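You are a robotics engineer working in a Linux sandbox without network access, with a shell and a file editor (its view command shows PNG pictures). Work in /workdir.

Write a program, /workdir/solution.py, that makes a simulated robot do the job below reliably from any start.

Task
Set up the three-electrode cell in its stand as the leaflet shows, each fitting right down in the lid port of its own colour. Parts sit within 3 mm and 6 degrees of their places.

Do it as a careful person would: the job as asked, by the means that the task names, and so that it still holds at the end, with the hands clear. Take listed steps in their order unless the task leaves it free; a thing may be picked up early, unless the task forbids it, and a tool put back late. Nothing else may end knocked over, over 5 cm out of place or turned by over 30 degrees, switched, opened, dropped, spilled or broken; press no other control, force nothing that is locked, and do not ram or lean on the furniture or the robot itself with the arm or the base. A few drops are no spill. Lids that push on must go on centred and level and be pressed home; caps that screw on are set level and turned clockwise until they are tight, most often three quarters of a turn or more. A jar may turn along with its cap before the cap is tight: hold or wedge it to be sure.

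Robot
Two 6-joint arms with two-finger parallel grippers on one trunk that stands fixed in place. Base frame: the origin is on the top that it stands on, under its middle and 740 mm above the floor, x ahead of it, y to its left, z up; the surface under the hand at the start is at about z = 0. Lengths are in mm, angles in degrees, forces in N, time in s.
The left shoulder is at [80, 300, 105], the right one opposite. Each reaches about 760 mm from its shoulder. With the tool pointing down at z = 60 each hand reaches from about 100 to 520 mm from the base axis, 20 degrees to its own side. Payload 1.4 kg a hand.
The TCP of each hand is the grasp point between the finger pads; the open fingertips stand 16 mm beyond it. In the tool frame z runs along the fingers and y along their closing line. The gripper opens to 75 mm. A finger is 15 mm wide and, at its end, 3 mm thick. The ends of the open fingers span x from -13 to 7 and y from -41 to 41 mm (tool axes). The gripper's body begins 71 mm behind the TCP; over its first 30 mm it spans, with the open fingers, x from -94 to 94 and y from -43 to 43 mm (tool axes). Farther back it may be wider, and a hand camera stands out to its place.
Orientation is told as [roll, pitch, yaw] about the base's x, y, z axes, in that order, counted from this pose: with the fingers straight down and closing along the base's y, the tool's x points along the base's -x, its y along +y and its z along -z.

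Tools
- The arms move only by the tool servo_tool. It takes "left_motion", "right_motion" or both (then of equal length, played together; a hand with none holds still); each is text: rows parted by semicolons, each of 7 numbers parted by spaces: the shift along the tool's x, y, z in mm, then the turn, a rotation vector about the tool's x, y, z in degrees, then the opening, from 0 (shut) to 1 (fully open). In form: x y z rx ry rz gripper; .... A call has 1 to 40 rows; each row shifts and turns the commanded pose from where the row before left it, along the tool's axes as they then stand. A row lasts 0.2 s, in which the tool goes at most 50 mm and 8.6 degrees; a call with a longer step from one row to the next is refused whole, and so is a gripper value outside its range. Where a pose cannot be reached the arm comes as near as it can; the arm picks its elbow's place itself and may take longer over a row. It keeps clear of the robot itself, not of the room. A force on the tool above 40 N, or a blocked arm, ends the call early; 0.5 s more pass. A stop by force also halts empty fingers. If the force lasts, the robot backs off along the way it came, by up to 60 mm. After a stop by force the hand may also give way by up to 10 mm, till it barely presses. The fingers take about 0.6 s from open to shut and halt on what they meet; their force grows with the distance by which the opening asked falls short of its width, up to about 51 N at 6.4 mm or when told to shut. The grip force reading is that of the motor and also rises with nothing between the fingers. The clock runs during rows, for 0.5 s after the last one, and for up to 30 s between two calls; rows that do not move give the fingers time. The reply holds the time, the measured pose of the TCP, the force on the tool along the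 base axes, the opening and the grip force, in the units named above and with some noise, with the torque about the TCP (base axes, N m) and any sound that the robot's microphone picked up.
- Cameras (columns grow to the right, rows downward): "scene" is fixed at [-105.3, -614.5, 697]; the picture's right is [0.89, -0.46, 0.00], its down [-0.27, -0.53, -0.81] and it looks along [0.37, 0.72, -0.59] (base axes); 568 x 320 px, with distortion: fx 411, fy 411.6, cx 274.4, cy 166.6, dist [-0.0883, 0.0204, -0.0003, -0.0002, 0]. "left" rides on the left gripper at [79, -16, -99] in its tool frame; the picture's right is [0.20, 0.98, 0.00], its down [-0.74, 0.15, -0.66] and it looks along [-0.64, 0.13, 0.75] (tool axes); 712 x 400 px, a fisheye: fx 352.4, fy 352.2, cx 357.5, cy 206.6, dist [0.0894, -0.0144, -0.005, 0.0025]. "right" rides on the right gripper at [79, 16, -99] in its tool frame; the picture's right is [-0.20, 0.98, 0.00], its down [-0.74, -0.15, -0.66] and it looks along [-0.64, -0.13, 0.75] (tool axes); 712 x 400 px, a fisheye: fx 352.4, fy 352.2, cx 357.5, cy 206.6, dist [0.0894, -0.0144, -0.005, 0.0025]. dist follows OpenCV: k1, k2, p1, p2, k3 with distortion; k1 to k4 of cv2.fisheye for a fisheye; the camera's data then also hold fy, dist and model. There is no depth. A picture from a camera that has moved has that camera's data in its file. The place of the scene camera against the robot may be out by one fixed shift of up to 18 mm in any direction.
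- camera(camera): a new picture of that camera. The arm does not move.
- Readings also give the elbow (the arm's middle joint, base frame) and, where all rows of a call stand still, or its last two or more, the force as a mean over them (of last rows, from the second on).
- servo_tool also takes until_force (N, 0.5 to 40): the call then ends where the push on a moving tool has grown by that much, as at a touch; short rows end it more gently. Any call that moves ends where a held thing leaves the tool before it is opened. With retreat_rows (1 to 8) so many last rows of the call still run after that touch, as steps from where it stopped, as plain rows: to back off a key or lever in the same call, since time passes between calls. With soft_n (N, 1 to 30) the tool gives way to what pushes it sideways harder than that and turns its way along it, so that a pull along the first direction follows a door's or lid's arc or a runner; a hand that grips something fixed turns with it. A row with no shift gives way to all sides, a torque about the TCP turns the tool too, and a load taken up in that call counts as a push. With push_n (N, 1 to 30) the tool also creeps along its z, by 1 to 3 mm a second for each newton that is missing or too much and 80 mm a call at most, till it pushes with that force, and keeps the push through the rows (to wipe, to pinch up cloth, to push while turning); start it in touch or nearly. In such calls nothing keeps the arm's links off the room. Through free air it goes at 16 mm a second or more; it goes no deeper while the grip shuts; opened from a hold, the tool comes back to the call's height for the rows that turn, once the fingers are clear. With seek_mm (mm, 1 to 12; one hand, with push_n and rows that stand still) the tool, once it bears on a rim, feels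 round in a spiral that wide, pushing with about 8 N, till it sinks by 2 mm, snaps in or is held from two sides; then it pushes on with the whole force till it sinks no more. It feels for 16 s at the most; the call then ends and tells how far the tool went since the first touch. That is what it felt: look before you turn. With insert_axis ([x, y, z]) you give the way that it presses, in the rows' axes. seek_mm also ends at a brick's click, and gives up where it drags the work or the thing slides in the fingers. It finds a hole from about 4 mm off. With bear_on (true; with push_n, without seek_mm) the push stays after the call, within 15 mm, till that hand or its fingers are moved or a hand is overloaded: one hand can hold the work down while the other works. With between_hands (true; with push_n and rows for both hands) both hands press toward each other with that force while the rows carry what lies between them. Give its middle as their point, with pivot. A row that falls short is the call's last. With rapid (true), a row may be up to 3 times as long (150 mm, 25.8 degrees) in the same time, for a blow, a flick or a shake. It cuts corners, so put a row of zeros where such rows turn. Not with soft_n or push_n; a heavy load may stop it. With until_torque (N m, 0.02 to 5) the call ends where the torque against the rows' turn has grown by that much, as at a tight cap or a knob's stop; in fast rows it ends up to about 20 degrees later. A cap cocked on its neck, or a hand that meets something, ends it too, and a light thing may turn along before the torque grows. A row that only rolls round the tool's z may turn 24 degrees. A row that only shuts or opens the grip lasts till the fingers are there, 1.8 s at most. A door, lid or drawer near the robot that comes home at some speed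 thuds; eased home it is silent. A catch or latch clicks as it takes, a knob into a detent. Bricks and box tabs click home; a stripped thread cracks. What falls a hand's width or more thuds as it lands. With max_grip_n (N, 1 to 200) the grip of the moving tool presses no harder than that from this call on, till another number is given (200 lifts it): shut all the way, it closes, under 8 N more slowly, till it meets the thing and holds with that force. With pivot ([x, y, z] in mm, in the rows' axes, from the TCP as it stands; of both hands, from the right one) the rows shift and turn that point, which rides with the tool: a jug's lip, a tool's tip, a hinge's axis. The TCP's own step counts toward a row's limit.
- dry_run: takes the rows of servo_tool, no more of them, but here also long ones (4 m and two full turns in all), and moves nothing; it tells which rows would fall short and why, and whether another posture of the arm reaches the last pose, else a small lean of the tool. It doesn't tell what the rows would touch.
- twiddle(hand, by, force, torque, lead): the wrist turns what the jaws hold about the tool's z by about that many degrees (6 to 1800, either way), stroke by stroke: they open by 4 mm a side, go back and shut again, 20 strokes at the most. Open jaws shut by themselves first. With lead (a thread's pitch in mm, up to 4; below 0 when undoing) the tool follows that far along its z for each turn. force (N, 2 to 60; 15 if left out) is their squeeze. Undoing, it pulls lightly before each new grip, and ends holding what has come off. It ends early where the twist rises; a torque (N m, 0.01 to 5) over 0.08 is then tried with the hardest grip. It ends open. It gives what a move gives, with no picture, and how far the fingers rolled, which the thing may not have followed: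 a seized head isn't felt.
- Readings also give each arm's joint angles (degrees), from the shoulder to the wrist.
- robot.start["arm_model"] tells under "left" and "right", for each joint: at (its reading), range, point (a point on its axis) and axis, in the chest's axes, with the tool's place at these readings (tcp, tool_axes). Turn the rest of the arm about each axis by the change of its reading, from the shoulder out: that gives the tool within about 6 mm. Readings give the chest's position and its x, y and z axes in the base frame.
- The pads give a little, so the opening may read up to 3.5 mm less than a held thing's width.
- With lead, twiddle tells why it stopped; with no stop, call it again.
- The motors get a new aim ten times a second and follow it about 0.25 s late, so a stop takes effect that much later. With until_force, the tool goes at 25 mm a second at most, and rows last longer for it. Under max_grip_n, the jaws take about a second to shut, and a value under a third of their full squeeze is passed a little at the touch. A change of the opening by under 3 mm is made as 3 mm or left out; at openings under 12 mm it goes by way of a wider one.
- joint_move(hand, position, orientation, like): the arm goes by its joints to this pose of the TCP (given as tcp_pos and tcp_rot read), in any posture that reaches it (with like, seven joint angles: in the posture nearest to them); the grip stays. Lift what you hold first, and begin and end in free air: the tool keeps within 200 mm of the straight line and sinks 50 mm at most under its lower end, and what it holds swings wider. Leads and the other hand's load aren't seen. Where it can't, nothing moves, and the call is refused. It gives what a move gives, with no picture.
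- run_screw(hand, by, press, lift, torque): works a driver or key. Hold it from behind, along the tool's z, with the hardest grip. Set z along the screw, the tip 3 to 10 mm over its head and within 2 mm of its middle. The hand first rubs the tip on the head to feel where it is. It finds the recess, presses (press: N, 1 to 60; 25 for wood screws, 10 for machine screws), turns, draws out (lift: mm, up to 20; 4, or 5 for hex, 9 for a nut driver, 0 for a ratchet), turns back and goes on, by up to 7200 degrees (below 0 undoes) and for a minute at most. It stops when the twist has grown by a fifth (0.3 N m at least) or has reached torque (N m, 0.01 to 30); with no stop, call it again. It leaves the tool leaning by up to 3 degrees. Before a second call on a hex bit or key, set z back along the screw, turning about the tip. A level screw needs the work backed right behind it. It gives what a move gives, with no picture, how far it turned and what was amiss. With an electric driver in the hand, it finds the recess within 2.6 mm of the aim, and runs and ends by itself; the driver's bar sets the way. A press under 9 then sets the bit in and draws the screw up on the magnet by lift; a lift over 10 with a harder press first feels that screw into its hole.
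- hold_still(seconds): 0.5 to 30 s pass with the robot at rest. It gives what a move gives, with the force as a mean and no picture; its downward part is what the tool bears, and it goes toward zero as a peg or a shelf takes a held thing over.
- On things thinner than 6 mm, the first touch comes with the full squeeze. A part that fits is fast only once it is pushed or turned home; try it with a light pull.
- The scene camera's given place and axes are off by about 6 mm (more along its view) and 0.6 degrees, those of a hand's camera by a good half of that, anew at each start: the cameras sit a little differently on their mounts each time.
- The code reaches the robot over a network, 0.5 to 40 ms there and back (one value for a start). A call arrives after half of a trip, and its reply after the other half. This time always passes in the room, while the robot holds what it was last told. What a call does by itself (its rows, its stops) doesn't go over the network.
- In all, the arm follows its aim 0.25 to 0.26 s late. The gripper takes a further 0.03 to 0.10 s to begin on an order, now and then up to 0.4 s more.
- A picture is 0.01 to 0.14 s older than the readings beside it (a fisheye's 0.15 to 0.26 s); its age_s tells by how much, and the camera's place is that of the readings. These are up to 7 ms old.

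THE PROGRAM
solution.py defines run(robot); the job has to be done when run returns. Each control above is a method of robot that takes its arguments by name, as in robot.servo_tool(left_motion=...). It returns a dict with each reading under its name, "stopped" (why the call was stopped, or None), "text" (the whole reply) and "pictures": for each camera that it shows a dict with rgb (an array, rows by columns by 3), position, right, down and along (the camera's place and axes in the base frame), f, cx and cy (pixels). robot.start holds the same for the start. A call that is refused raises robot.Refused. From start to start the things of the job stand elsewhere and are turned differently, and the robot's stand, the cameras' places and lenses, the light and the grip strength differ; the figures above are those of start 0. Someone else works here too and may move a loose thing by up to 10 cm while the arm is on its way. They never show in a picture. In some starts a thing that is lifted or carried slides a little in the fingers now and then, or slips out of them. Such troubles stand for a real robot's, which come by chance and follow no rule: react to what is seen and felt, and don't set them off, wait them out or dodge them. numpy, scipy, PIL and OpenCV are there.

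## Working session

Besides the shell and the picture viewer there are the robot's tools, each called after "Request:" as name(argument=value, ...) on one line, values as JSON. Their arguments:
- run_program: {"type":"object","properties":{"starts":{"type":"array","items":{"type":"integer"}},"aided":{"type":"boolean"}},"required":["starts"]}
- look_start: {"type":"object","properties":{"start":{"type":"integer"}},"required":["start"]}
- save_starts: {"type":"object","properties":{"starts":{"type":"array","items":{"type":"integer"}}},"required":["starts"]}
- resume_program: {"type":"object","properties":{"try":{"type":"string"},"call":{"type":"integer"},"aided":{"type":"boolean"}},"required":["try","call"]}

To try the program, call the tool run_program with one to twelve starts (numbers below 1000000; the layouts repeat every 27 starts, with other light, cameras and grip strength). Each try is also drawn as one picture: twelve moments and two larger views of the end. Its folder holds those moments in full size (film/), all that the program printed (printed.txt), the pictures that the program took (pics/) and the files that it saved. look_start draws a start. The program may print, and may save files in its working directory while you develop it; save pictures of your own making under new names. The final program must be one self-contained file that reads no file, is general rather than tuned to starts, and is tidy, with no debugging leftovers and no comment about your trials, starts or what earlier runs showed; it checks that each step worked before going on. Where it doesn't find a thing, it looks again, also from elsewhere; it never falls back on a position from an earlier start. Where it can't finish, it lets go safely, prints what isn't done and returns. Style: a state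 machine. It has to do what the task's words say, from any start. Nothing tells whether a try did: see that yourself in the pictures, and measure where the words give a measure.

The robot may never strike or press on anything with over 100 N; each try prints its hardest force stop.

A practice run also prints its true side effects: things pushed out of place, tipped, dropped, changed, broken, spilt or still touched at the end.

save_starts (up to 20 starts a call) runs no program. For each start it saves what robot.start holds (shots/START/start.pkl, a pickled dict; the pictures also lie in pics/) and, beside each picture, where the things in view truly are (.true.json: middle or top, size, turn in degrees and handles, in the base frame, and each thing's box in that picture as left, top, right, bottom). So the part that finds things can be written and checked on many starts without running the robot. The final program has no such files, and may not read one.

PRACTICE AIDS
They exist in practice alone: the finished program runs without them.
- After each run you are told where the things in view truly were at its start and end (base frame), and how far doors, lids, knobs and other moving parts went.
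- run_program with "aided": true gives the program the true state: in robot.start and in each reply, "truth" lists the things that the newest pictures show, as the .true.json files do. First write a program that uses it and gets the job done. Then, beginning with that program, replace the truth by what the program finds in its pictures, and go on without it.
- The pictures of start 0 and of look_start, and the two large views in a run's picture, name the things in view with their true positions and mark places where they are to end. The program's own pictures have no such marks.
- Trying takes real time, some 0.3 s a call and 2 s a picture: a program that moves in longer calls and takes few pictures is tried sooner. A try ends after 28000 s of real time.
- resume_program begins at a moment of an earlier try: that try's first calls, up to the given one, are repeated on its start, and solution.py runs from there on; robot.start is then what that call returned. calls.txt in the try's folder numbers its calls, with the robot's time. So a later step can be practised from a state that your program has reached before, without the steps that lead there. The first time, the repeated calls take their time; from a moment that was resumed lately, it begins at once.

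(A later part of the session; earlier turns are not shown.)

```bash
cd /workdir; grep -v -e '   truth' -e 'look' runs/016_start2/notes.txt | cut -c1-100 | awk '{printf "%s; ", $0} /choose/{print ""}' | sed 's/  */ /g'
```

```text
0 -- survey None; 18 -- choose None; 
18 left tilt 20 rise 62; 18 -- approach cell; 22 -- grasp cell; 23 TEXT 23 ["left hand out of reach, approached as far as the arm can: row 9 (row 9: the arm woul; 23 grip miss [ 4.9 1.6 16.6]; 25 TEXT 25 ["left hand out of reach, approached as far as the arm can: row 6 (row 6: the arm woul; 25 grip miss [ 5.5 2.5 13.9]; 26 TEXT 26 ["left hand out of reach, approached as far as the arm can: row 1 (row 1: the arm woul; 26 grip miss [ 5.5 2.5 13.9]; 27 TEXT 27 ["left hand out of reach, approached as far as the arm can: row 1 (row 1: the arm woul; 27 grip miss [ 5.5 2.6 13.8]; 28 TEXT 28 ["left hand out of reach, approached as far as the arm can: row 1 (row 1: the arm woul; 29 width 56.4 24.4; 29 -- lift cell; 30 -- carry cell; 34 -- align cell; 37 offset [ 3.3 -0.9 28.49] [0.12 0.12 0.14] lean 0.4; 39 stroke [ 0.54 0.52 23.74] lean 0.2; 40 offset [ 0.5 0.61 23.66] [0.22 0.31 0.22] lean 0.2; 40 -- enter cell; 42 entered [ 0.85 0.45 11.8 ] [-1.3 0.5 -1.1]; 43 seen [ 0.68 0.39 10.48] lean 0.2; 43 -- lower cell; 44 down [0.9 0.22 0.53] [-2.3 0.4 -1.6]; 45 seen [0.61 0.12 0.8 ] lean 0.2 lid 46.9; 45 -- release cell; 47 -- check cell; 49 sits [True, True] [0.3 0.63 0.3 ] [0.19 0.23 0.16] lean 0.4 lid 35.3; 49 -- choose cell; 
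49 label -39.74025610301579; 49 left tilt 20 rise 44; 49 -- approach lid; 53 -- grasp lid; 54 grip miss [-0.7 2.5 -0. ]; 56 grip miss [-0. 1.2 1.1]; 57 width 58.3 31.3; 57 -- lift lid; 58 -- carry lid; 62 -- align lid; 65 offset [-1.38 1.71 14.54] [0.18 0.18 0.15] lean 0.8; 67 stroke [-0.23 0.86 12.56] lean 0.5; 69 stroke [ 0.08 -0.76 13.4 ] lean 0.4; 71 stroke [-0.02 -0.43 12.04] lean 0.5; 72 offset [-0.3 -1.07 12.42] [0.28 0.26 0.24] lean 0.4; 74 stroke [-0.26 0.62 13.52] lean 0.3; 75 offset [-0.11 0.46 13.51] [0.32 0.29 0.27] lean 0.3; 75 -- enter lid; 77 entered [1.77 0.48 9.76] [1.8 0.1 6.2]; 78 seen [2.21 0.29 9.51] lean 0.3; 78 Setback: the lid did not go in.; 78 -- recover lid; 79 -- carry lid; 83 -- align lid; 86 offset [-0.78 0.22 15.12] [0.13 0.14 0.12] lean 0.4; 88 stroke [ 0.67 -0.43 10.6 ] lean 0.3; 90 stroke [-0.16 0.02 12.93] lean 0.1; 91 offset [-0.38 -0.06 12.65] [0.25 0.23 0.2 ] lean 0.1; 91 -- enter lid; 93 entered [-0.28 -0.08 2.27] [ 0.7 -0.7 -1.8]; 94 seen [-0.22 -0.12 2.36] lean 0.2; 94 -- lower lid; 95 down [-0.64 0.57 0.27] [-0.5 0.1 -1.9]; 96 seen [-0.74 0.38 0.42] lean 0.3 lid 0.0; 96 -- release lid; 98 -- check lid; 100 sits [True, True] [-0.3 -0.02 -0.8 ] [0.26 0.25 0.2 ] lean 0.6 lid 0.1; 100 -- choose lid; 
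100 left tilt 20 rise 63; 100 -- approach black; 105 -- grasp black; 106 grip miss [ 0.3 0.3 -1.8]; 107 width 11.1 36.1; 107 -- lift black; 108 -- carry black; 112 -- align black; 115 offset [ 0.54 0.05 20.4 ] [0.15 0.09 0.12] lean 0.7; 117 stroke [-0.22 0.35 22.04] lean 0.1; 118 offset [-0.24 -0.08 22.05] [0.44 0.12 0.19] lean 0.1; 118 -- enter black; 120 entered [-0.39 0.44 11.43] [-1.2 0.9 -0.5]; 121 seen [-1.09 0.02 8.86] lean 0.3; 121 -- lower black; 122 down [-0.14 -0.5 -1.4 ] [ 0.3 -0.8 0.2]; 123 seen [-0.83 -0.65 -1.43] lean 0.6 lid 1.5; 123 -- release black; 125 -- check black; 127 sits [True, True] [ 0.14 -0.42 -1.58] [0.57 0.33 0.19] lean 2.1 lid 1.6; 127 -- choose black; 
127 left tilt 28 rise 88; 127 -- approach yellow; 132 -- grasp yellow; 133 grip miss [-0.3 1. -3.6]; 135 grip miss [1. 0.7 3.8]; 137 grip miss [1.6 0.4 3.1]; 139 grip miss [ 1. -0.3 2.1]; 142 width 11.3 35.4; 142 -- lift yellow; 143 -- carry yellow; 147 -- align yellow; 150 offset [ 0.01 -0.71 68.59] [0.23 0.13 0.19] lean 0.4; 152 stroke [ 0.77 -1.1 66.8 ] lean 0.4; 154 stroke [ 0.4 -0.58 68.29] lean 0.8; 155 offset [ 0.38 -0.64 68.44] [0.6 0.49 0.45] lean 0.8; 155 -- enter yellow; 157 entered [-0.2 -0.08 55.12] [-0.4 0. -1. ]; 158 seen [ 0.28 -1.08 55.19] lean 1.0; 158 -- lower yellow; 159 TRUTH moved 159 port stopper [243.0, 171.0, 94.0] [242.0, 169.0, 94.0] 0; 159 down [ 0. 0.94 14.02] [-0.9 1.1 -0.5]; 160 down [-0.19 1.02 0.24] [-1.7 0.6 -0.9]; 161 seen [-1.03 1.6 -0.44] lean 0.3 lid 0.8; 161 -- release yellow; 163 -- check yellow; 165 sits [True, True] [-0.77 0.33 0.51] [0.38 0.33 0.11] lean 0.5 lid 0.7; 165 -- choose yellow; 
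165 left tilt 28 rise 88; 165 -- approach red; 168 -- grasp red; 169 grip miss [ 1.8 0.3 -0.6]; 170 width 11.1 35.1; 170 -- lift red; 171 -- carry red; 175 -- align red; 178 offset [-0.44 4.15 65.46] [0.14 0.47 0.18] lean 0.5; 180 stroke [ 0.86 1.22 64.78] lean 0.2; 182 stroke [ 0.52 1.42 65.81] lean 0.3; 184 stroke [ 0.28 0.52 65.72] lean 0.1; 185 offset [-0.37 1.12 66. ] [0.13 0.42 0.16] lean 0.2; 187 stroke [ 0.45 -0.41 65.72] lean 0.2; 188 offset [ 0.73 -0.22 65.66] [0.12 0.41 0.15] lean 0.3; 188 -- enter red; 190 TRUTH moved 190 cell lid [229.0, 158.0, 85.0] [232.0, 156.0, 86.0] 2; 190 TRUTH moved 190 port stopper [242.0, 169.0, 94.0] [245.0, 167.0, 95.0] 2; 190 TRUTH moved 190 gas tube [216.0, 146.0, 83.0] [218.0, 145.0, 84.0] 2; 190 entered [-1.61 -0.86 63.73] [-1.4 3.4 4.9]; 191 seen [ 1.47 0.68 64.26] lean 4.0; 191 Setback: the red did not go in.; 191 -- recover red; 192 TRUTH moved 192 cell lid [232.0, 156.0, 86.0] [230.0, 158.0, 85.0] 0; 192 TRUTH moved 192 port stopper [245.0, 167.0, 95.0] [243.0, 170.0, 94.0] 0; 192 TRUTH moved 192 gas tube [218.0, 145.0, 84.0] [217.0, 147.0, 83.0] 0; 192 -- carry red; 196 -- align red; 199 offset [ 0.11 -0.42 66.23] [0.15 0.31 0.26] lean 0.5; 201 stroke [ 0.45 -1.13 63.89] lean 0.3; 203 stroke [-0.1 -0.91 65.52] lean 0.3; 205 stroke [ 0.2 -0.55 64.95] lean 0.3; 206 offset [ 0.09 -1.22 64.61] [0.15 0.41 0.27] lean 0.2; 208 stroke [-0.24 1.7 65.72] lean 0.2; 210 stroke [ 0.03 0.7 65.2 ] lean 0.3; 211 offset [ 0.39 1.08 64.91] [0.16 0.48 0.3 ] lean 0.3; 213 stroke [ 0.41 0.63 65.98] lean 0.1; 215 stroke [-0.41 -0.63 65.81] lean 0.1; 217 stroke [ 0.88 -0.15 66.15] lean 0.2; 218 offset [ 0.74 -0.38 66.32] [0.16 0.54 0.31] lean 0.1; 218 -- enter red; 220 entered [-0.2 -0.2 53.25] [-1.2 0.9 -2.7]; 221 seen [ 0.41 0.13 52.89] lean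 0.6; 221 -- lower red; 222 TRUTH moved 222 gas tube [217.0, 147.0, 83.0] [215.0, 147.0, 83.0] 0; 222 down [ 1.03 2.83 11.77] [ 1. -1. -0.9]; 223 down [ 0.56 3.93 -0.02] [ 0.4 0.4 -0.6]; 224 seen [0.79 1.69 0.12] lean 0.2 lid 13.3; 225 down [ 0.53 2.15 12.5 ] [-0.4 0.5 -1.2]; 226 down [0.22 2.41 0.11] [ 0.7 -0.8 -0.2]; 227 seen [-0.1 0.2 -2.75] lean 0.6 lid 6.7; 228 down [ 0.57 0.99 11.12] [-2.1 -2. -0.3]; 229 down [ 0.14 2.54 -2.11] [ 0. 0.8 -0.2]; 230 seen [-0.13 1.04 -2.04] lean 0.1 lid 2.9; 230 -- release red; 232 -- check red; 234 sits [True, True] [-0.18 -0.35 0.33] [0.33 0.36 0.19] lean 0.7 lid 3.1; 234 -- choose red; 
234 left tilt 28 rise 88; 234 -- approach blue; 237 -- grasp blue; 238 grip miss [-1.3 0.4 -7.7]; 240 grip miss [-0.8 0.3 -2.3]; 242 grip miss [-0.3 0.4 -1.4]; 243 width 11.3 33.4; 243 -- lift blue; 244 -- carry blue; 248 -- align blue; 250 offset [ 0.87 -4.1 73.35] [0.4 0.72 0.37] lean 2.1; 252 offset [ 0.89 -3.78 73.43] [0.21 0.47 0.23] lean 2.0; 256 stroke [-1. 0.45 67.85] lean 0.7; 258 stroke [-0.68 0.72 67.22] lean 0.6; 260 stroke [ 0.99 -0.95 66.41] lean 0.3; 261 offset [ 1.3 -0.79 66.26] [0.21 0.45 0.28] lean 0.3; 263 stroke [ 0.2 0.16 66.24] lean 0.3; 264 offset [ 0.05 0.41 66.02] [0.19 0.44 0.28] lean 0.3; 264 -- enter blue; 266 entered [ 0.15 -0.22 53.21] [-1.2 -0.1 -0.8]; 267 seen [-0.06 0.17 53.54] lean 0.4; 267 -- lower blue; 268 down [-0.1 0.62 12.63] [-2.7 -1.6 0.1]; 269 down [-0.54 -0.06 0.22] [-0.2 -0.5 -0.5]; 270 seen [-0.51 0.33 0.31] lean 0.4 lid 3.9; 271 down [-0.03 -0.93 10.73] [-0.2 -0.3 -2.3]; 272 down [-1.38 -0.91 0.6 ] [-1.3 1.4 -0.9]; 273 seen [-0.91 0.76 0.32] lean 0.3 lid 2.3; 273 -- release blue; 275 -- check blue; 277 sits [True, True] [-0.41 -0.88 0.47] [0.28 0.32 0.18] lean 0.6 lid 2.2; 277 -- choose blue; 
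277 left tilt 44 rise 88; 277 -- approach green; 280 -- grasp green; 281 grip miss [ 1.7 0.4 -0.1]; 282 width 11.3 32.6; 282 -- lift green; 283 -- carry green; 287 -- align green; 289 offset [-1.09 2.84 67.94] [0.37 0.4 0.35] lean 0.5; 291 offset [-1.2 2.87 68.37] [0.35 0.38 0.27] lean 0.6; 295 stroke [-0.13 1.12 65.84] lean 0.1; 297 stroke [ 0.08 0.79 66.24] lean 0.1; 299 stroke [-0.18 0.89 65.57] lean 0.0; 300 offset [ 0.06 0.85 65.48] [0.28 0.31 0.27] lean 0.1; 300 -- enter green; 302 entered [ 0.18 -0.44 53.28] [0.7 0.2 0.1]; 303 seen [-0.56 0.15 53.08] lean 0.4; 303 -- lower green; 304 down [-0.48 0.34 11.79] [ 0. -1.1 -0.6]; 305 down [-0.52 0.9 -0.01] [-1. 0.1 -0.9]; 306 seen [-0.24 0.37 -0.05] lean 0.2 lid 2.4; 306 -- release green; 308 -- check green; 310 sits [True, True] [-0.24 0.36 0.47] [0.47 0.48 0.18] lean 0.3 lid 2.4; 310 -- choose green; 
310 -- finish green; 312 todo [] calls 312 pics 104 real 1499 cpu 79 {'ser': 1172, 'cam': 249}; 
```

```bash
cd /workdir; wc -l src/*.py dev/*.py; cat src/10_geometry.py src/20_arm.py
```

```text
    93 src/10_geometry.py
   270 src/20_arm.py
   105 src/30_room.py
    89 src/40_view.py
   204 src/45_shapes.py
   172 src/50_fit.py
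   116 src/55_model.py
   177 src/60_eyes.py
   169 src/70_plan.py
   386 src/80_job.py
    18 dev/an1.py
    36 dev/ana.py
    31 dev/base0.py
    11 dev/build.py
    25 dev/cal.py
     8 dev/cal2.py
    27 dev/cam.py
     8 dev/ed.py
   121 dev/edge.py
    33 dev/fing.py
    23 dev/fing2.py
    34 dev/geo.py
    14 dev/geo2.py
    42 dev/kin.py
     8 dev/lib.py
     3 dev/m2.py
    13 dev/m3.py
    56 dev/model.py
    17 dev/mont.py
    37 dev/off.py
    28 dev/plantest.py
    13 dev/plot.py
    21 dev/raw.py
    24 dev/refine.py
    44 dev/replay.py
    15 dev/replay2.py
    21 dev/t1.py
     9 dev/t2.py
    28 dev/t3.py
    13 dev/tab.py
    11 dev/v1.py
    13 dev/v2.py
    24 dev/v3.py
    18 dev/v4.py
    18 dev/v4x.py
     8 dev/v5.py
    18 dev/v6.py
    59 dev/x_collect.py
    23 dev/x_fric.py
    59 dev/x_log.py
  2813 total
import numpy as np
import cv2
from scipy.spatial.transform import Rotation

RAD = np.pi / 180
UNITS = np.array([1, 1, 1, RAD, RAD, RAD])
UP = np.array([0, 0, 1.0])
RNG = np.random.default_rng(0)


class Trouble(Exception):
    """A step did not work out; the state machine decides what comes next."""


# ---------------------------------------------------------------- geometry

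def shift(p):
    p = np.asarray(p, float)
    M = np.zeros(p.shape[:-1] + (4, 4)) + np.eye(4)
    M[..., :3, 3] = p
    return M


def turn(axis, angle):
    angle = np.asarray(angle, float)
    M = np.zeros(angle.shape + (4, 4)) + np.eye(4)
    i, j = (axis + 1) % 3, (axis + 2) % 3
    M[..., i, i] = M[..., j, j] = np.cos(angle)
    M[..., j, i] = np.sin(angle)
    M[..., i, j] = -M[..., j, i]
    return M


def inv(M):
    return np.linalg.inv(M)


def apply(M, X):
    """Carries points (n, 3) by one pose or by a stack of poses."""
    return np.asarray(X, float) @ np.swapaxes(M[..., :3, :3], -1, -2) + M[..., None, :3, 3]


def small(d):
    """The pose made of a shift d[:3] and a rotation vector d[3:]."""
    d = np.asarray(d, float)
    M = shift(d[..., :3])
    M[..., :3, :3] = Rotation.from_rotvec(d[..., 3:].reshape(-1, 3)).as_matrix().reshape(d.shape[:-1] + (3, 3))
    return M


def unsmall(M):
    w = Rotation.from_matrix(M[..., :3, :3].reshape(-1, 3, 3)).as_rotvec()
    return np.concatenate([M[..., :3, 3], w.reshape(M.shape[:-2] + (3,))], -1)


def spread_about(M, sigma):
    """The covariance of a small pose that has the deviations sigma (mm, degrees) in the axes of the frame M."""
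    H = unsmall(M @ small(1e-4 * np.diag(sigma * UNITS)) @ inv(M)) / 1e-4
    return H.T @ H


def norm(X):
    return np.linalg.norm(X, axis=-1)


def unit(X):
    return X / (norm(X)[..., None] + 1e-12)


def wrap(angle, period=2 * np.pi):
    return (angle + period / 2) % period - period / 2


def upright(x, y, z, yaw):
    return shift(np.stack(np.broadcast_arrays(x, y, z), -1)) @ turn(2, yaw)


def yaw_of(M):
    return np.arctan2(M[..., 1, 0], M[..., 0, 0])


def lean_of(M):
    return np.arccos(np.clip(M[..., 2, 2], -1, 1))


def hand_pose(p, yaw, tilt):
    """The tool at p with level jaws, its fingers raised from straight down by tilt towards yaw."""
    return shift(p) @ turn(2, yaw) @ turn(1, np.pi - np.asarray(tilt))


def between(A, B, n):
    """n poses along the straight line from A to B, both ends included."""
    return A @ small(np.linspace(0, 1, n)[:, None] * unsmall(inv(A) @ B))


# ---------------------------------------------------------------- the arms

LINKS = np.array([[0, 0, 0], [20, 0, 105], [0, 0, 264], [-60, 0, 245], [0, 0, 74], [0, 0, 0.]])
AXES = (2, 1, 1, 1, 0, 2)
TOOL = np.array([44.1, 0, 166.3])
USED = [0, 1, 3, 4, 5, 6]
OPEN = 75.0
RUN_UP = 18
LINK_BALLS = {
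    0: [(0, 0, 35, 48), (20, 0, 105, 50)],
    1: [(0, 0, z, 40) for z in (60, 110, 160, 210)] + [(0, 0, 264, 46)],
    2: [(-60, 0, z, 38) for z in (40, 90, 140, 190, 245)],
    3: [(-35, 0, 35, 36), (-60, 0, 74, 42)],
}
# Cuts through a finger: z, near x, far x, thickness.
FINGER = np.array([[16, 6.7, -5.5, 2.8], [8, 7.2, -11.6, 3.9], [0, 7.6, -17.8, 5], [-10, 8, -25.4, 7.5],
                   [-22, 9, -35, 13], [-38, 10, -50, 20], [-58, 12, -75, 28]])
MASSES = ((1, (0, 0, 130), 1.2), (2, (-50, 0, 130), 1.0), (3, (-40, 0, 60), 0.45), (5, (0, 0, 70), 0.9))

# What sets the true arm apart from its readings: the base's pose, the joints' zeros, their play and their give under
# load, the camera's seat, and a rest in the joints and at the tool that changes as the arm moves.
BASE, ZERO, PLAY, GIVE, SEAT, REST = (slice(k, k + 6) for k in range(0, 36, 6))
STRAY = slice(36, 39)
ERROR_UNITS = np.r_[UNITS, [RAD] * 18, UNITS, [RAD] * 6, 1, 1, 1]
ERROR_MEAN = ERROR_UNITS * np.r_[0, 0, 0, 0, -0.9, 0, [0] * 6, 0, 0.3, 0, 0.25, 0.2, 0, 0, 0.04, 0.06, 0.3, 0.4, 0, [0] * 15]
ERROR_SIGMA = ERROR_UNITS * np.r_[20, 20, 12, 0.5, 0.6, 0.3, 1.2, 0.8, 1.2, 3.5, 3, 3, 0, 0.15, 0.1, 0.15, 0.15, 0.2,
                                  0, 0.05, 0.1, 0.4, 0.4, 0.4, 1.8, 1.8, 4.2, 0.35, 0.35, 0.35,
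                                  0.1, 0.1, 0.12, 0.2, 0.2, 0.2, 0.6, 0.6, 0.6]


class Arm:
    """One arm: its kinematics, its shape, and moves that make up for the friction of its joints."""

    def __init__(self, robot, side):
        self.robot, self.side, self.other = robot, side, None
        model = robot.start["arm_model"][side]
        self.mirror = model["axis"][0][2]
        self.base = np.array(model["point"][0]) * [1, 1, 0]
        ends = (np.array(model["range"])[USED].T - [0, 0, 0, 0, 90, 0]) * RAD
        ends[:, [0, 4, 5]] *= self.mirror
        self.ends = np.sort(ends, 0)
        self.low = np.maximum(self.ends[0], np.array([-115, -50, 32, -180, -180, -180]) * RAD)
        self.high = np.minimum(self.ends[1], np.array([115, 180, 180, 180, 180, 180]) * RAD)
        self.read(robot.start)
        self.mount = inv(self.tcp) @ camera_pose(robot.start["pictures"][side])
        self.error = ERROR_MEAN.copy()
        self.aim = self.tcp
        self.opening = self.width / OPEN
        self.sag = np.zeros(6)
        self.drag = np.array([0.3, 0.8, 0.9, 0.8, 0.5, 0.7]) * RAD
        self.doubt = np.tile(np.diag([0.5, 0.2]) ** 2, (6, 1, 1))

    def read(self, reply):
        self.reply = reply
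        self.tcp = shift(reply[self.side + "_tcp_pos"])
        rotation = Rotation.from_euler("xyz", reply[self.side + "_tcp_rot"], degrees=True)
        self.tcp[:3, :3] = rotation.as_matrix() * [-1, 1, -1]
        joints = (np.array(reply[self.side + "_joint angles"])[USED] - [0, 0, 0, 0, 90, 0]) * RAD
        joints[[0, 4, 5]] *= self.mirror
        solved = self.ik(self.tcp)
        self.q = solved if np.abs(solved - joints).max() < RAD else joints
        self.width = reply[self.side + "_gripper_width"]
        self.force = np.array(reply[self.side + "_contact_force"])

    def frames(self, q):
        """The frames of the six links and of the tool, as the readings have them."""
        M, out = shift(self.base), []
        for j in range(6):
            M = M @ shift(LINKS[j]) @ turn(AXES[j], q[..., j])
            out.append(M)
        return out + [M @ shift(TOOL)]

    def fk(self, q):
        return self.frames(q)[-1]

    def true_frames(self, q, error=None):
        """Where the links and the tool really are at the readings q."""
        error = self.error if error is None else error
        frames, load = self.frames(q), np.zeros(q.shape)
        for link, centre, mass in MASSES:
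            at = apply(frames[link], [centre])[..., 0, :]
            for j in range(1, link + 1):
                lever, axis = at - frames[j][..., :3, 3], frames[j][..., :3, AXES[j]]
                load[..., j] += 0.00981 * mass * (lever[..., 0] * axis[..., 1] - lever[..., 1] * axis[..., 0])
        bent = q + error[..., ZERO] + error[..., REST] + error[..., PLAY] * np.tanh(load / 0.1) + error[..., GIVE] * load
        seat = shift(self.base + error[..., STRAY]) @ small(error[..., BASE]) @ shift(-self.base)
        return [seat @ M for M in self.frames(bent)]

    def hand(self, q=None):
        return self.true_frames(self.q if q is None else q)[-1]

    def lens_seat(self, error=None):
        return self.mount @ small((self.error if error is None else error)[..., SEAT])

    def solve(self, T):
        """The readings at which the tool really is at T."""
        aim = T
        for _ in range(4):
            q = self.ik(aim)
            aim = aim @ inv(self.hand(np.nan_to_num(q))) @ T
        return np.where(np.isnan(q), q, self.ik(aim))

    def ik(self, T):
        """Joint angles with the elbow up; NaN where the pose is out of reach."""
        R = T[..., :3, :3]
        wrist = T[..., :3, 3] - R @ TOOL - self.base
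        pan = np.arctan2(wrist[..., 1], wrist[..., 0])
        R = turn(2, -pan)[..., :3, :3] @ R
        pitch = np.arctan2(R[..., 0, 2], R[..., 2, 2]) % (2 * np.pi)
        u = norm(wrist[..., :2]) - LINKS[1, 0] - LINKS[4, 2] * np.sin(pitch)
        v = wrist[..., 2] - LINKS[1, 2] - LINKS[4, 2] * np.cos(pitch)
        a, b = norm(LINKS[2:4])
        with np.errstate(invalid="ignore"):
            bend = np.arccos((u * u + v * v - a * a - b * b) / (2 * a * b))
        shoulder = np.arctan2(u, v) - np.arctan2(b * np.sin(bend), a + b * np.cos(bend))
        elbow = bend - np.arctan2(LINKS[3, 0], LINKS[3, 2])
        return np.stack([pan, shoulder, elbow, pitch - shoulder - elbow, -np.arcsin(np.clip(R[..., 1, 2], -1, 1)),
                         np.arctan2(R[..., 1, 0], R[..., 1, 1])], -1)

    def spare(self, q):
        """How far the joints are from their ends, in degrees, and the wrist from coming over the base."""
        pitch = np.cumsum(q[..., 1:4], -1)
        radius = LINKS[1, 0] + np.sin(pitch) @ LINKS[2:5, 2] + np.cos(pitch) @ LINKS[2:5, 0]
        spare = np.minimum(np.minimum(q - self.low, self.high - q).min(-1) / RAD, (radius - 70) / 3)
        return np.nan_to_num(spare, nan=-99)

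    def hand_balls(self, width):
        """The gripper as balls (x, y, z, radius) in the tool frame."""
        balls = [(-44, 0, z, 35) for z in (-170, -140, -110)]
        balls += [(x, y, -80, 21) for x in (-72, -44, -16) for y in (-28, 0, 28)]
        eye = self.mount[:3, 3]
        balls += [(*(eye + k * ([-15, 0, -125] - eye)), r) for k, r in ((0, 19), (0.3, 12), (0.55, 12), (0.8, 12))]
        for z, near, far, thick in FINGER:
            r = thick / 2
            for x in np.linspace(near - r, far + r, 2 if z > 10 else 3):
                balls += [(x, side * (width / 2 + r), min(z, 16 - r), r) for side in (-1, 1)]
        return np.array(balls, float)

    def balls(self, frames, in_hand):
        """The links and the balls that ride with the tool, in the base frame: centres and radii."""
        groups = [(frames[j], np.array(b, float)) for j, b in LINK_BALLS.items()] + [(frames[-1], in_hand)]
        return (np.concatenate([apply(M, b[:, :3]) for M, b in groups], -2),
                np.concatenate([b[:, 3] for _, b in groups]))

    def hides(self, q, points, eyes, with_hand=True):
        """Which points the arm at the readings q hides from their eyes."""
        frames = self.true_frames(q)
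        balls = self.hand_balls(self.width)
        centres, radii = self.balls(frames, balls[(balls[:, 3] > 8) & with_hand])
        way, to = (points - eyes)[:, None], centres - eyes[:, None]
        t = np.clip((way * to).sum(-1) / (way * way).sum(-1), 0, 1)
        hidden = (norm(t[..., None] * way - to) < radii).any(1)
        x, y, z = apply(inv(frames[-1]), points[:, None] - unit(way) * np.arange(1, 110, 2)[:, None]).T
        near, far, thick = (np.interp(-z, -FINGER[:, 0], FINGER[:, k]) for k in (1, 2, 3))
        inside = (z < 17) & (z > -75) & (x < near + 1) & (x > far - 1) & (np.abs(np.abs(y) - (self.width + thick) / 2 - 1) < thick / 2 + 0.5)
        return hidden | inside.any(0) & with_hand

    def play(self, poses, **options):
        """Sends commanded poses, one to a row. Returns False if the robot stopped or fell short."""
        for first in range(0, len(poses), 40):
            chunk = np.concatenate([self.aim[None], poses[first:first + 40]])
            steps = unsmall(inv(chunk[:-1]) @ chunk[1:]) / UNITS
            rows = "; ".join(" ".join("%.4f" % v for v in (*step, self.opening)) for step in steps)
            reply = self.robot.servo_tool(**{self.side + "_motion": rows}, **options)
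            self.read(reply)
            if norm(reply[self.other.side + "_tcp_pos"] - self.other.tcp[:3, 3]) > 0.8:
                self.other.read(reply)
            self.aim = chunk[-1]
            if self.reply["stopped"] or "out of reach" in self.reply["text"]:
                self.aim = self.fk(self.q + self.sag)
                self.doubt[:, 0, 0] += 0.5
                return False
        return True

    def commands(self, q):
        return self.fk(np.clip(q + self.sag, self.ends[0] + 0.3 * RAD, self.ends[1] - 0.3 * RAD))

    def paced(self, poses, speed, dwell=0):
        """Rows along a dense line of poses, easing in and out and dwelling so many rows at each; speed is in mm/s."""
        poses = np.concatenate([self.aim[None], poses])
        steps = unsmall(inv(poses[:-1]) @ poses[1:])
        rows = np.maximum(norm(steps[:, :3]) / (0.2 * speed), norm(steps[:, 3:]) / (min(8, 0.1 * speed) * RAD))
        along = np.r_[0, np.cumsum(rows + dwell + 1e-9)]
        count = int(np.ceil(along[-1]))
        pace = np.r_[0.35, 0.7, np.ones(count - 2), 0.7, 0.35] if count > 2 else np.ones(count)
        at = np.interp(np.cumsum(pace) / pace.sum() * along[-1], along, np.arange(len(along)))
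        k = np.minimum(at.astype(int), len(steps) - 1)
        return poses[k] @ small(steps[k] * (at - k)[:, None])

    def follow(self, path, speed, **options):
        """Runs along a dense line of joint angles, leading each joint by its friction, and rests at its end."""
        start, goal = self.q, path[-1]
        path = np.concatenate([start[None], path])
        edge, lead = start.copy(), np.zeros_like(path)
        for k in range(1, len(path)):
            moved = np.abs(path[k] - edge) > 0.06 * RAD
            lead[k] = np.where(moved, np.sign(path[k] - edge), lead[k - 1])
            edge = np.where(moved, path[k], edge)
        push = path[1:] + lead[1:] * self.drag
        if speed < 50:
            early = lead[np.argmax(lead != 0, 0), np.arange(6)]
            push = path[1:] + np.where(lead[1:] != 0, lead[1:], early) * self.drag
            rows = [self.paced(self.commands(start + early * self.drag)[None], 100)]
            rested, self.aim = self.aim, rows[0][-1]
            rows.append(self.paced(self.commands(push), speed))
            self.aim = rested
        else:
            ways = unit(np.diff(path, axis=0))
            rows = [self.paced(self.commands(push), speed, 1.5 * norm(np.diff(ways, axis=0, prepend=ways[:1])))]
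        rows += [self.commands(np.array([push[-1]] * 3 + [goal]))]
        if not self.play(np.concatenate(rows), **options):
            return False
        self.learn(goal - self.q, lead[-1], np.abs(goal - start).max() / RAD)
        return True

    def learn(self, miss, way, travel):
        """Updates each joint's sag and friction from what it missed its goal by."""
        for j in np.flatnonzero(way):
            self.doubt[j] += np.diag([0.03 ** 2 + min(0.012 * travel, 0.3) ** 2, 0.025 ** 2])
            h = np.array([1, way[j]])
            gain = self.doubt[j] @ h / (h @ self.doubt[j] @ h + 0.17 ** 2)
            self.doubt[j] -= np.outer(gain, h @ self.doubt[j])
            change = gain * np.clip(miss[j], -1.5 * RAD, 1.5 * RAD)
            self.sag[j] += change[0]
            self.drag[j] = np.clip(self.drag[j] + change[1], 0.05 * RAD, 2 * RAD)

    def slide(self, T, speed, **options):
        """Takes the tool along a straight line to the true pose T."""
        here = self.hand()
        step = unsmall(inv(here) @ T) / UNITS
        path = self.solve(between(here, T, int(max(norm(step[:3]) / 3, norm(step[3:]))) + 2)[1:])
        if self.spare(path).min() < min(self.spare(self.q), 0) - 2:
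            raise Trouble("the %s arm cannot reach there" % self.side)
        return self.follow(path, speed, **options)

    def stroke(self, T, point, axis, beyond=0):
        """Backs off against axis and runs in again, so that a point on the tool comes to rest where the tool at T has it,
        or passes there and goes on beyond. Joints start with a jerk, so each one either gets a run-up or is left alone."""
        line = self.solve(shift(np.r_[-RUN_UP, np.linspace(0, beyond, 6)][:, None] * axis) @ T)
        if self.spare(line).min() < -2:
            raise Trouble("the %s arm cannot reach there" % self.side)
        goal, run = line[1].copy(), line[1] - line[0]
        tip = self.hand(goal + np.vstack([np.zeros(6), 1e-4 * np.eye(6)])) @ shift(point)
        J = (unsmall(inv(tip[0]) @ tip[1:]) * [1, 1, 1, 25, 25, 25]).T / 1e-4
        idle = np.abs(run) < 0.25 * RAD
        for still in (idle, idle & (np.arange(6) > 3), idle & False):
            change = np.where(still, self.q - goal, 0)
            change[~still] = np.linalg.lstsq(J[:, ~still], -J @ change, rcond=1e-3)[0]
            if norm(J @ change) < 0.35:
                break
        goal += change
        run = np.where(still, 0, np.where(idle, 1, np.sign(run)) * np.maximum(np.abs(run), RAD))
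        path = goal - np.linspace(1, 0, 9)[1:, None] * run
        if beyond:
            path = np.vstack([path, goal + np.where(idle, 0, line[2:] - line[1])])
        return self.follow(np.linspace(self.q, goal - run, 6)[1:], 60) and self.follow(path, 25)

    def grip(self, width, force=200):
        """Sets the jaws and waits for them."""
        self.opening = width / OPEN
        self.play(np.array([self.aim] * (8 if width == 0 else 4)), max_grip_n=force)


def camera_pose(picture):
    u, _, vt = np.linalg.svd(np.array([picture["right"], picture["down"], picture["along"]], float).T)
    M = shift(picture["position"])
    M[:3, :3] = u @ vt
    return M
```

```bash
cd /workdir; cat src/80_job.py
```

```text
# ---------------------------------------------------------------- the job

OVERHEAD, HOVER = 190, 4


def note(*words): #DEV
    print(*words) #DEV


class Job:
    """The state machine. Each state is a method that returns the next one; Trouble leads to recover."""

    def __init__(self, robot):
        self.robot = robot
        left, right = self.arms = Arm(robot, "left"), Arm(robot, "right")
        left.other, right.other = right, left
        self.model = Model(self.arms)
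        self.things = self.model.things
        self.eyes = Eyes(robot, self.model)
        self.plan = Planner(robot, self.model, self.eyes)
        for name, x in SLOTS.items():
            self.model.put(self.things[name], self.things["rack"], shift([x, 0, RACK_TOP]), IN_HOLE)
        self.todo, self.setbacks, self.flip = list(PARTS), 0, 0
        self.name = self.arm = self.hold = self.height = self.rise = self.twist = None

    def run(self, state):
        while state:
            note("--", state.__name__, self.name) #DEV
            try:
                state = state()
            except Trouble as trouble:
                print("Setback: %s." % trouble)
                state = self.recover

    # ---- helpers

    @property
    def thing(self):
        return self.things[self.name]

    @property
    def part(self):
        return PARTS[self.name]

    def seat(self, name, x=None):
        """The pose in which a part belongs."""
        part = PARTS[name]
        return self.model.pose(self.things[part.parent], x) @ part.seat @ turn(2, self.flip if name == "lid" else 0)

    def lid_turn(self):
        """How far the lid is turned from its place."""
        return yaw_of(inv(self.seat("lid")) @ self.model.pose(self.things["lid"]))

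    def in_hand(self):
        return inv(self.arm.hand()) @ self.model.pose(self.thing)

    def offset(self, name):
        """Where a part's tip is from where it belongs, in the axes of its seat, and the covariance of that."""
        def tip(x):
            M = inv(self.seat(name, x)) @ self.model.pose(self.things[name], x)
            return shift(apply(M, [tip_of(name)])[..., 0, :] - tip_of(name))

        M, spread = self.model.expect(tip)
        return M[:3, 3], spread[:3, :3]

    def lean(self, name):
        return lean_of(inv(self.seat(name)) @ self.model.pose(self.things[name])) / RAD

    def travel(self, arm, q, level=None):
        """Takes an arm to a posture by a free way, first clearing the other arm out of it if need be."""
        if arm.spare(q) < 0:
            raise Trouble("the %s arm cannot reach there" % arm.side)
        if not self.model.children(arm.other):
            path = self.plan.room(arm, others=[]).route(arm.q, q, level)
            self.give_way(arm.other, path[::max(1, len(path) // 6)][::-1], q)
        path = self.plan.room(arm).route(arm.q, q, level)
        if not arm.follow(path, 200 if level is None else 120):
            raise Trouble("the %s arm was stopped on its way" % arm.side)

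    def give_way(self, arm, *postures):
        """Moves an idle arm aside if it is near the other arm in one of these postures."""
        room = self.plan.room(arm, others=np.vstack(postures))
        if room.apart(arm.q[None])[0] < 35:
            rests = np.array([self.rest(arm, side * RAD) for side in (0, 25, 50, 75)])
            goal = rests[np.argmax(np.minimum(room.clearance(rests), 25) + np.minimum(room.apart(rests), 60))]
            if not arm.follow(self.plan.room(arm).route(arm.q, goal), 200):
                raise Trouble("the %s arm was stopped on its way" % arm.side)

    @staticmethod
    def rest(arm, outward, radius=200, tilt=20):
        """A folded posture high over the table, turned outward from straight ahead."""
        yaw = -arm.mirror * outward
        return arm.ik(hand_pose(arm.base + [radius * np.cos(yaw), radius * np.sin(yaw), 215], yaw, tilt * RAD))

    def visit(self, arm, postures):
        """Takes an arm to the first of the postures that it has a free way to."""
        for q in postures:
            try:
                path = self.plan.room(arm).route(arm.q, q)
            except Trouble:
                continue
            return arm.follow(path, 200)
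        return False

    def search(self, names):
        """Looks over the table from ever new places until the named things are found."""
        for _ in range(14):
            missing = [name for name in names if self.things[name].lost]
            blind = [arm for arm in self.arms if not self.eyes.oriented(arm)]
            if not missing and not blind:
                return
            weights = sum(self.eyes.unseen[name] for name in missing or ["stand"])
            arms = [arm for arm in self.arms if not self.model.children(arm)]
            if blind and not self.things["stand"].lost:
                arms = blind[:1]
                weights = 1.0 * (norm(self.eyes.spots - self.model.pose(self.things["stand"])[:3, 3]) < 90)
            options = {arm: self.plan.overviews(arm, weights) for arm in arms}
            arm = max(arms, key=lambda a: options[a][0][0] if options[a] else -1)
            self.visit(arm, [q for _, q in options[arm]])
            self.eyes.look(arm)
        missing = [name for name in names if self.things[name].lost and name != "leaflet"]
        if missing:
            raise Trouble("the %s is not to be found" % " and the ".join(missing))

    def lose(self, thing):
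        """Marks a thing on the table as gone from its place, so that it is sought, first of all near there."""
        thing.lost = True
        self.eyes.unseen[thing.name][:] = 0.1 + (norm(self.eyes.spots - self.model.pose(thing)[:3, 3]) < 140)
        raise Trouble("the %s is not where it was" % thing.name)

    def watch(self, postures, again=False):
        """Has the idle arm look at the part and its seat from where that tells most, keeping clear of the working
        arm in the postures. With again, it looks from where it is."""
        watcher, seat = self.arm.other, self.seat(self.name)
        if not again:
            mouth = tip_of(self.name) + [0, 0, self.part.depth]
            middle = inv(self.part.seat)[:2, 3]
            points = apply(seat, np.vstack([mouth + np.outer([4, 10, 20, self.part.depth + 8], UP),
                                            circle(22 if self.name in PORTS else 38, mouth[2] + 1, 6, middle)]))
            R = seat[:3, :3]
            spread = np.linalg.inv(np.linalg.inv(R @ self.offset(self.name)[1] @ R.T) + np.eye(3) / 2 ** 2)
            self.visit(watcher, self.plan.closeups(watcher, postures, points, spread, self.thing))
        return self.eyes.look(watcher)

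    def over_seat(self, height, steer=False):
        """The tool's pose that holds the part upright and so high above its seat. With steer, a fitting that is in
        its port turns the lid back to its place."""
        seat = self.seat(self.name)
        if steer and self.name in PORTS:
            lid = self.model.pose(self.things["lid"])
            seat[:3, 3] = (lid @ turn(2, -self.lid_turn()) @ self.part.seat)[:3, 3]
        return seat @ shift([0, 0, height]) @ self.twist @ inv(self.in_hand())

    def column(self):
        """The working arm's postures high over the seat, just over it and in it."""
        return self.arm.solve(np.array([self.over_seat(height) for height in (self.rise, self.part.depth, 0)]))

    def run_in(self, beyond=0):
        """A stroke that ends with the part's tip just over its seat, or goes on so far."""
        self.arm.stroke(self.over_seat(self.part.depth + HOVER), apply(self.in_hand(), [tip_of(self.name)])[0], -UP, beyond)

    def disturb(self):
        """Allows for the play of the cell in its stand and of the parts in their seats, after one of them was touched."""
        for name, play in dict(cell=doubt(0.4, 0.4, 0, 0.3, 0.3, 0), lid=doubt(0.3, 0.3, 0.05, 0.2, 0.2, 2)).items():
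            if name not in self.todo:
                self.model.loosen(self.things[name], play)
        for name in self.model.children(self.things["lid"]):
            self.model.loosen(self.things[name], doubt(0.15, 0.15, 0, 0.7, 0.7, 0))

    def raise_hand(self, arm, height):
        """Takes a hand straight up, as far towards that height as the arm reaches."""
        poses = shift(np.outer(np.linspace(height, 0, 12), UP)) @ arm.hand()
        reachable = arm.spare(arm.solve(poses)) > min(arm.spare(arm.q), 1) - 0.5
        arm.slide(poses[np.argmax(reachable)], 45)

    def holding(self):
        return abs(self.arm.width - self.part.width + 1) < 4

    # ---- states

    def survey(self):
        """Folds both arms up and finds the stand, the parts and the leaflet."""
        for arm in self.arms:
            arm.opening = 0
            outward = -arm.mirror * arm.q[0]
            arm.follow(np.vstack([np.linspace(arm.q, self.rest(arm, outward, 300), 20),
                                  np.linspace(self.rest(arm, outward, 300), self.rest(arm, outward), 20)]), 150)
        for outward in (-40, 10):
            for arm in self.arms:
                if any(self.things[name].lost for name in FOUND) or not self.eyes.oriented(arm):
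                    self.visit(arm, [self.rest(arm, outward * RAD, 190, 16)])
                    self.eyes.look(arm)
        self.search(FOUND)
        return self.choose

    def choose(self):
        """Takes up the next part and decides how to grip it."""
        if not self.todo:
            return self.finish
        self.name = self.todo[0]
        self.search({"stand", self.thing.root().name})
        self.plan.open_up(self.model.pose(self.thing)[:3, 3], self.seat(self.name)[:3, 3])
        if self.name == "lid":
            note("label", self.eyes.label) #DEV
            self.flip = np.pi * (self.eyes.label < 0)
        self.arm, self.hold, self.height, self.rise = self.plan.grip(self.name, self.seat(self.name))
        note(self.arm.side, "tilt %.0f rise %.0f" % (180 - lean_of(self.hold) / RAD, self.rise)) #DEV
        return self.approach

    def approach(self):
        """Brings the open hand up to the part, checking from above and from close by that it is still there."""
        arm, was, seen = self.arm, self.model.pose(self.thing), {}
        arm.opening = self.part.openings[0] / OPEN
        low = stand_off(self.name)
        high = OVERHEAD - (was @ inv(self.hold))[2, 3]
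        for lifts in np.arange(high, low + 25, -15), [low]:
            grip = self.model.pose(self.thing) @ inv(self.hold)
            postures = arm.solve(shift(np.outer(lifts, UP)) @ grip)
            postures = postures[arm.spare(postures) > 1]
            if len(postures):
                self.give_way(arm.other, arm.solve(np.array([grip, shift([0, 0, self.rise]) @ grip])))
                self.travel(arm, postures[0])
                seen = self.eyes.look(arm)
                moved = unsmall(inv(was) @ self.model.pose(self.thing)) / UNITS
                if norm(moved[:3]) > 12 or (self.name != "cell" and abs(moved[5]) > 8):
                    return self.choose
        if not seen.get(self.name):
            self.lose(self.thing.root())
        return self.grasp

    def grasp(self):
        """Slides the jaws round the part, centres them and shuts them."""
        arm, part = self.arm, self.part
        grip = self.model.pose(self.thing) @ inv(self.hold)
        point = apply(self.hold, [(0, 0, self.height)])
        arm.slide(grip, 45)
        for _ in range(4):
            miss = apply(inv(arm.hand()) @ grip, point)[0] - point[0]
            note("grip miss", miss.round(1)) #DEV
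            if abs(miss[1]) < (0.9 if self.name in PORTS else 1.5) and norm(miss) < 2.2:
                break
            arm.stroke(grip, point[0], -UP)
        hold = self.in_hand()
        arm.grip(0, part.force)
        note("width", arm.width, arm.reply[arm.side + "_grasp_force"]) #DEV
        if not self.holding():
            raise Trouble("the jaws did not shut on the %s" % self.name)
        if self.thing.parent:
            self.model.loosen(self.thing.root(), doubt(0.7, 0.7, 0, 0, 0, 0.4))
        centre = shift([0, 0, self.height])
        askew = unsmall(hold @ inv(self.hold))
        hold = hold @ centre
        hold[1, 3], hold[:3, :3] = 0, (turn(1, askew[4]) @ self.hold)[:3, :3]
        pivot = shift(hold[:3, 3])
        hold = hold @ inv(centre)
        self.model.put(self.thing, arm, hold, spread_about(inv(hold) @ pivot, np.array([1.2, 0.25, 1.2, 0.5, 1.2, 0.5]))
                       + doubt(0, 0, 0, 0, 0, 2))
        return self.lift

    def lift(self):
        """Draws the part straight up and checks that it came along."""
        self.arm.slide(shift([0, 0, self.rise]) @ self.arm.hand(), 40)
        if not self.holding():
            raise Trouble("the %s slipped out of the jaws" % self.name)
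        return self.carry

    def carry(self):
        """Brings the part upright over its seat and checks there that both are as thought."""
        arm = self.arm
        self.search(["stand"])
        self.twist, self.rise = self.plan.setting(arm, self.name, self.seat(self.name))
        was, column = self.seat(self.name), self.column()
        self.give_way(arm.other, column)
        self.travel(arm, column[0], arm.hand())
        if not self.holding():
            raise Trouble("the %s slipped out of the jaws" % self.name)
        self.model.loosen(self.thing, self.model.slack(self.thing) / 10)
        seen = self.eyes.look(arm)
        seen.update({name: True for name, shown in self.watch(column).items() if shown})
        if not seen.get("stand") and not seen.get("lid" if self.name in PORTS else "stand"):
            self.lose(self.things["stand"])
        if norm((self.seat(self.name) - was)[:3, 3]) > 12:
            return self.carry
        return self.align

    def align(self):
        """Lowers the part to just over its seat and centres it there, seen from two sides."""
        arm, leeway = self.arm, 1.3 if self.name == "cell" else 1
        arm.slide(self.over_seat(self.part.depth + HOVER + 3), 40)
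        self.watch(None, again=True)
        mouth = apply(self.seat(self.name), [tip_of(self.name) + self.part.depth * UP])
        if self.plan.lens(arm).shows(self.model.eye(arm), mouth, 5, 480)[0]:
            self.eyes.look(arm)
        for _ in range(2):
            offset, spread = self.offset(self.name)
            note("offset", offset.round(2), np.sqrt(np.diag(spread)).round(2), "lean %.1f" % self.lean(self.name)) #DEV
            if spread[0, 0] + spread[1, 1] < (0.5 * leeway) ** 2:
                break
            self.watch(self.column())
        for _ in range(3):
            for _ in range(3):
                self.run_in()
                note("   stroke", self.offset(self.name)[0].round(2), "lean %.1f" % self.lean(self.name)) #DEV
                if norm(self.offset(self.name)[0][:2]) < 0.7 * leeway:
                    break
            self.watch(None, again=True)
            offset, spread = self.offset(self.name)
            note("offset", offset.round(2), np.sqrt(np.diag(spread)).round(2), "lean %.1f" % self.lean(self.name)) #DEV
            if norm(offset[:2]) < leeway and self.lean(self.name) < 2:
                break
        return self.enter

    def enter(self):
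        """Runs the part into the mouth of its seat and checks that it has gone in."""
        self.run_in(HOVER + min(9, self.part.depth - 2))
        note("entered", self.offset(self.name)[0].round(2), self.arm.force) #DEV
        self.model.loosen(self.thing, self.model.slack(self.thing) / 4)
        self.disturb()
        self.watch(None, again=True)
        offset = self.offset(self.name)[0]
        note("seen", offset.round(2), "lean %.1f" % self.lean(self.name)) #DEV
        if offset[2] > self.part.depth - 3.5 or not self.holding():
            raise Trouble("the %s did not go in" % self.name)
        return self.lower

    def lower(self):
        """Lowers the part all the way, and again if it stays high or has turned the lid."""
        for attempt in range(4):
            if attempt or self.offset(self.name)[0][2] > 20:
                self.arm.slide(self.over_seat(min(12, self.part.depth - 4), True), 30)
                note("down", self.offset(self.name)[0].round(2), self.arm.force) #DEV
            self.arm.slide(self.over_seat(-attempt, True), 25)
            note("down", self.offset(self.name)[0].round(2), self.arm.force) #DEV
            self.disturb()
            self.watch(None, again=True)
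            askew = self.name not in ("cell", "green") and abs(self.lid_turn()) > 3 * RAD
            note("seen", self.offset(self.name)[0].round(2), "lean %.1f lid %.1f" % (self.lean(self.name), self.lid_turn() / RAD)) #DEV
            if not self.holding() or self.offset(self.name)[0][2] < 2.5 and not askew:
                break
        return self.release

    def release(self):
        """Opens the jaws and draws the hand straight up."""
        self.arm.grip(self.part.openings[1])
        parent = self.things[self.part.parent]
        spread = doubt(0.5, 0.5, 3, 1.5, 1.5, 4 if self.name == "lid" else 0)
        self.model.put(self.thing, parent, inv(self.model.pose(parent)) @ self.seat(self.name), spread)
        self.raise_hand(self.arm, stand_off(self.name))
        self.disturb()
        return self.check

    def check(self):
        """Looks whether the part sits right down in its seat."""
        seen = [self.eyes.look(self.arm).get(self.name), self.watch(None, again=True).get(self.name)]
        offset, spread = self.offset(self.name)
        note("sits", seen, offset.round(2), np.sqrt(np.diag(spread)).round(2), "lean %.1f lid %.1f" % (self.lean(self.name), self.lid_turn() / RAD)) #DEV
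        if not any(seen) or offset[2] > 2.3 or self.lean(self.name) > 4:
            raise Trouble("the %s does not sit right" % self.name)
        self.todo.remove(self.name)
        return self.choose

    def recover(self):
        """Gets the hand clear after a setback and goes back to the step that makes up for it."""
        self.setbacks += 1
        if self.setbacks > 4 or self.arm is None:
            return None
        if self.thing.parent is self.arm:
            if not self.holding():
                return None
            self.raise_hand(self.arm, 30)
            return self.carry
        self.arm.grip(self.part.openings[0])
        self.raise_hand(self.arm, 50)
        return self.choose

    def finish(self):
        for arm in self.arms:
            self.visit(arm, [self.rest(arm, side * RAD) for side in (25, 0, 50)])
        return None


def run(robot):
    job = Job(robot)
    job.run(job.survey)
```

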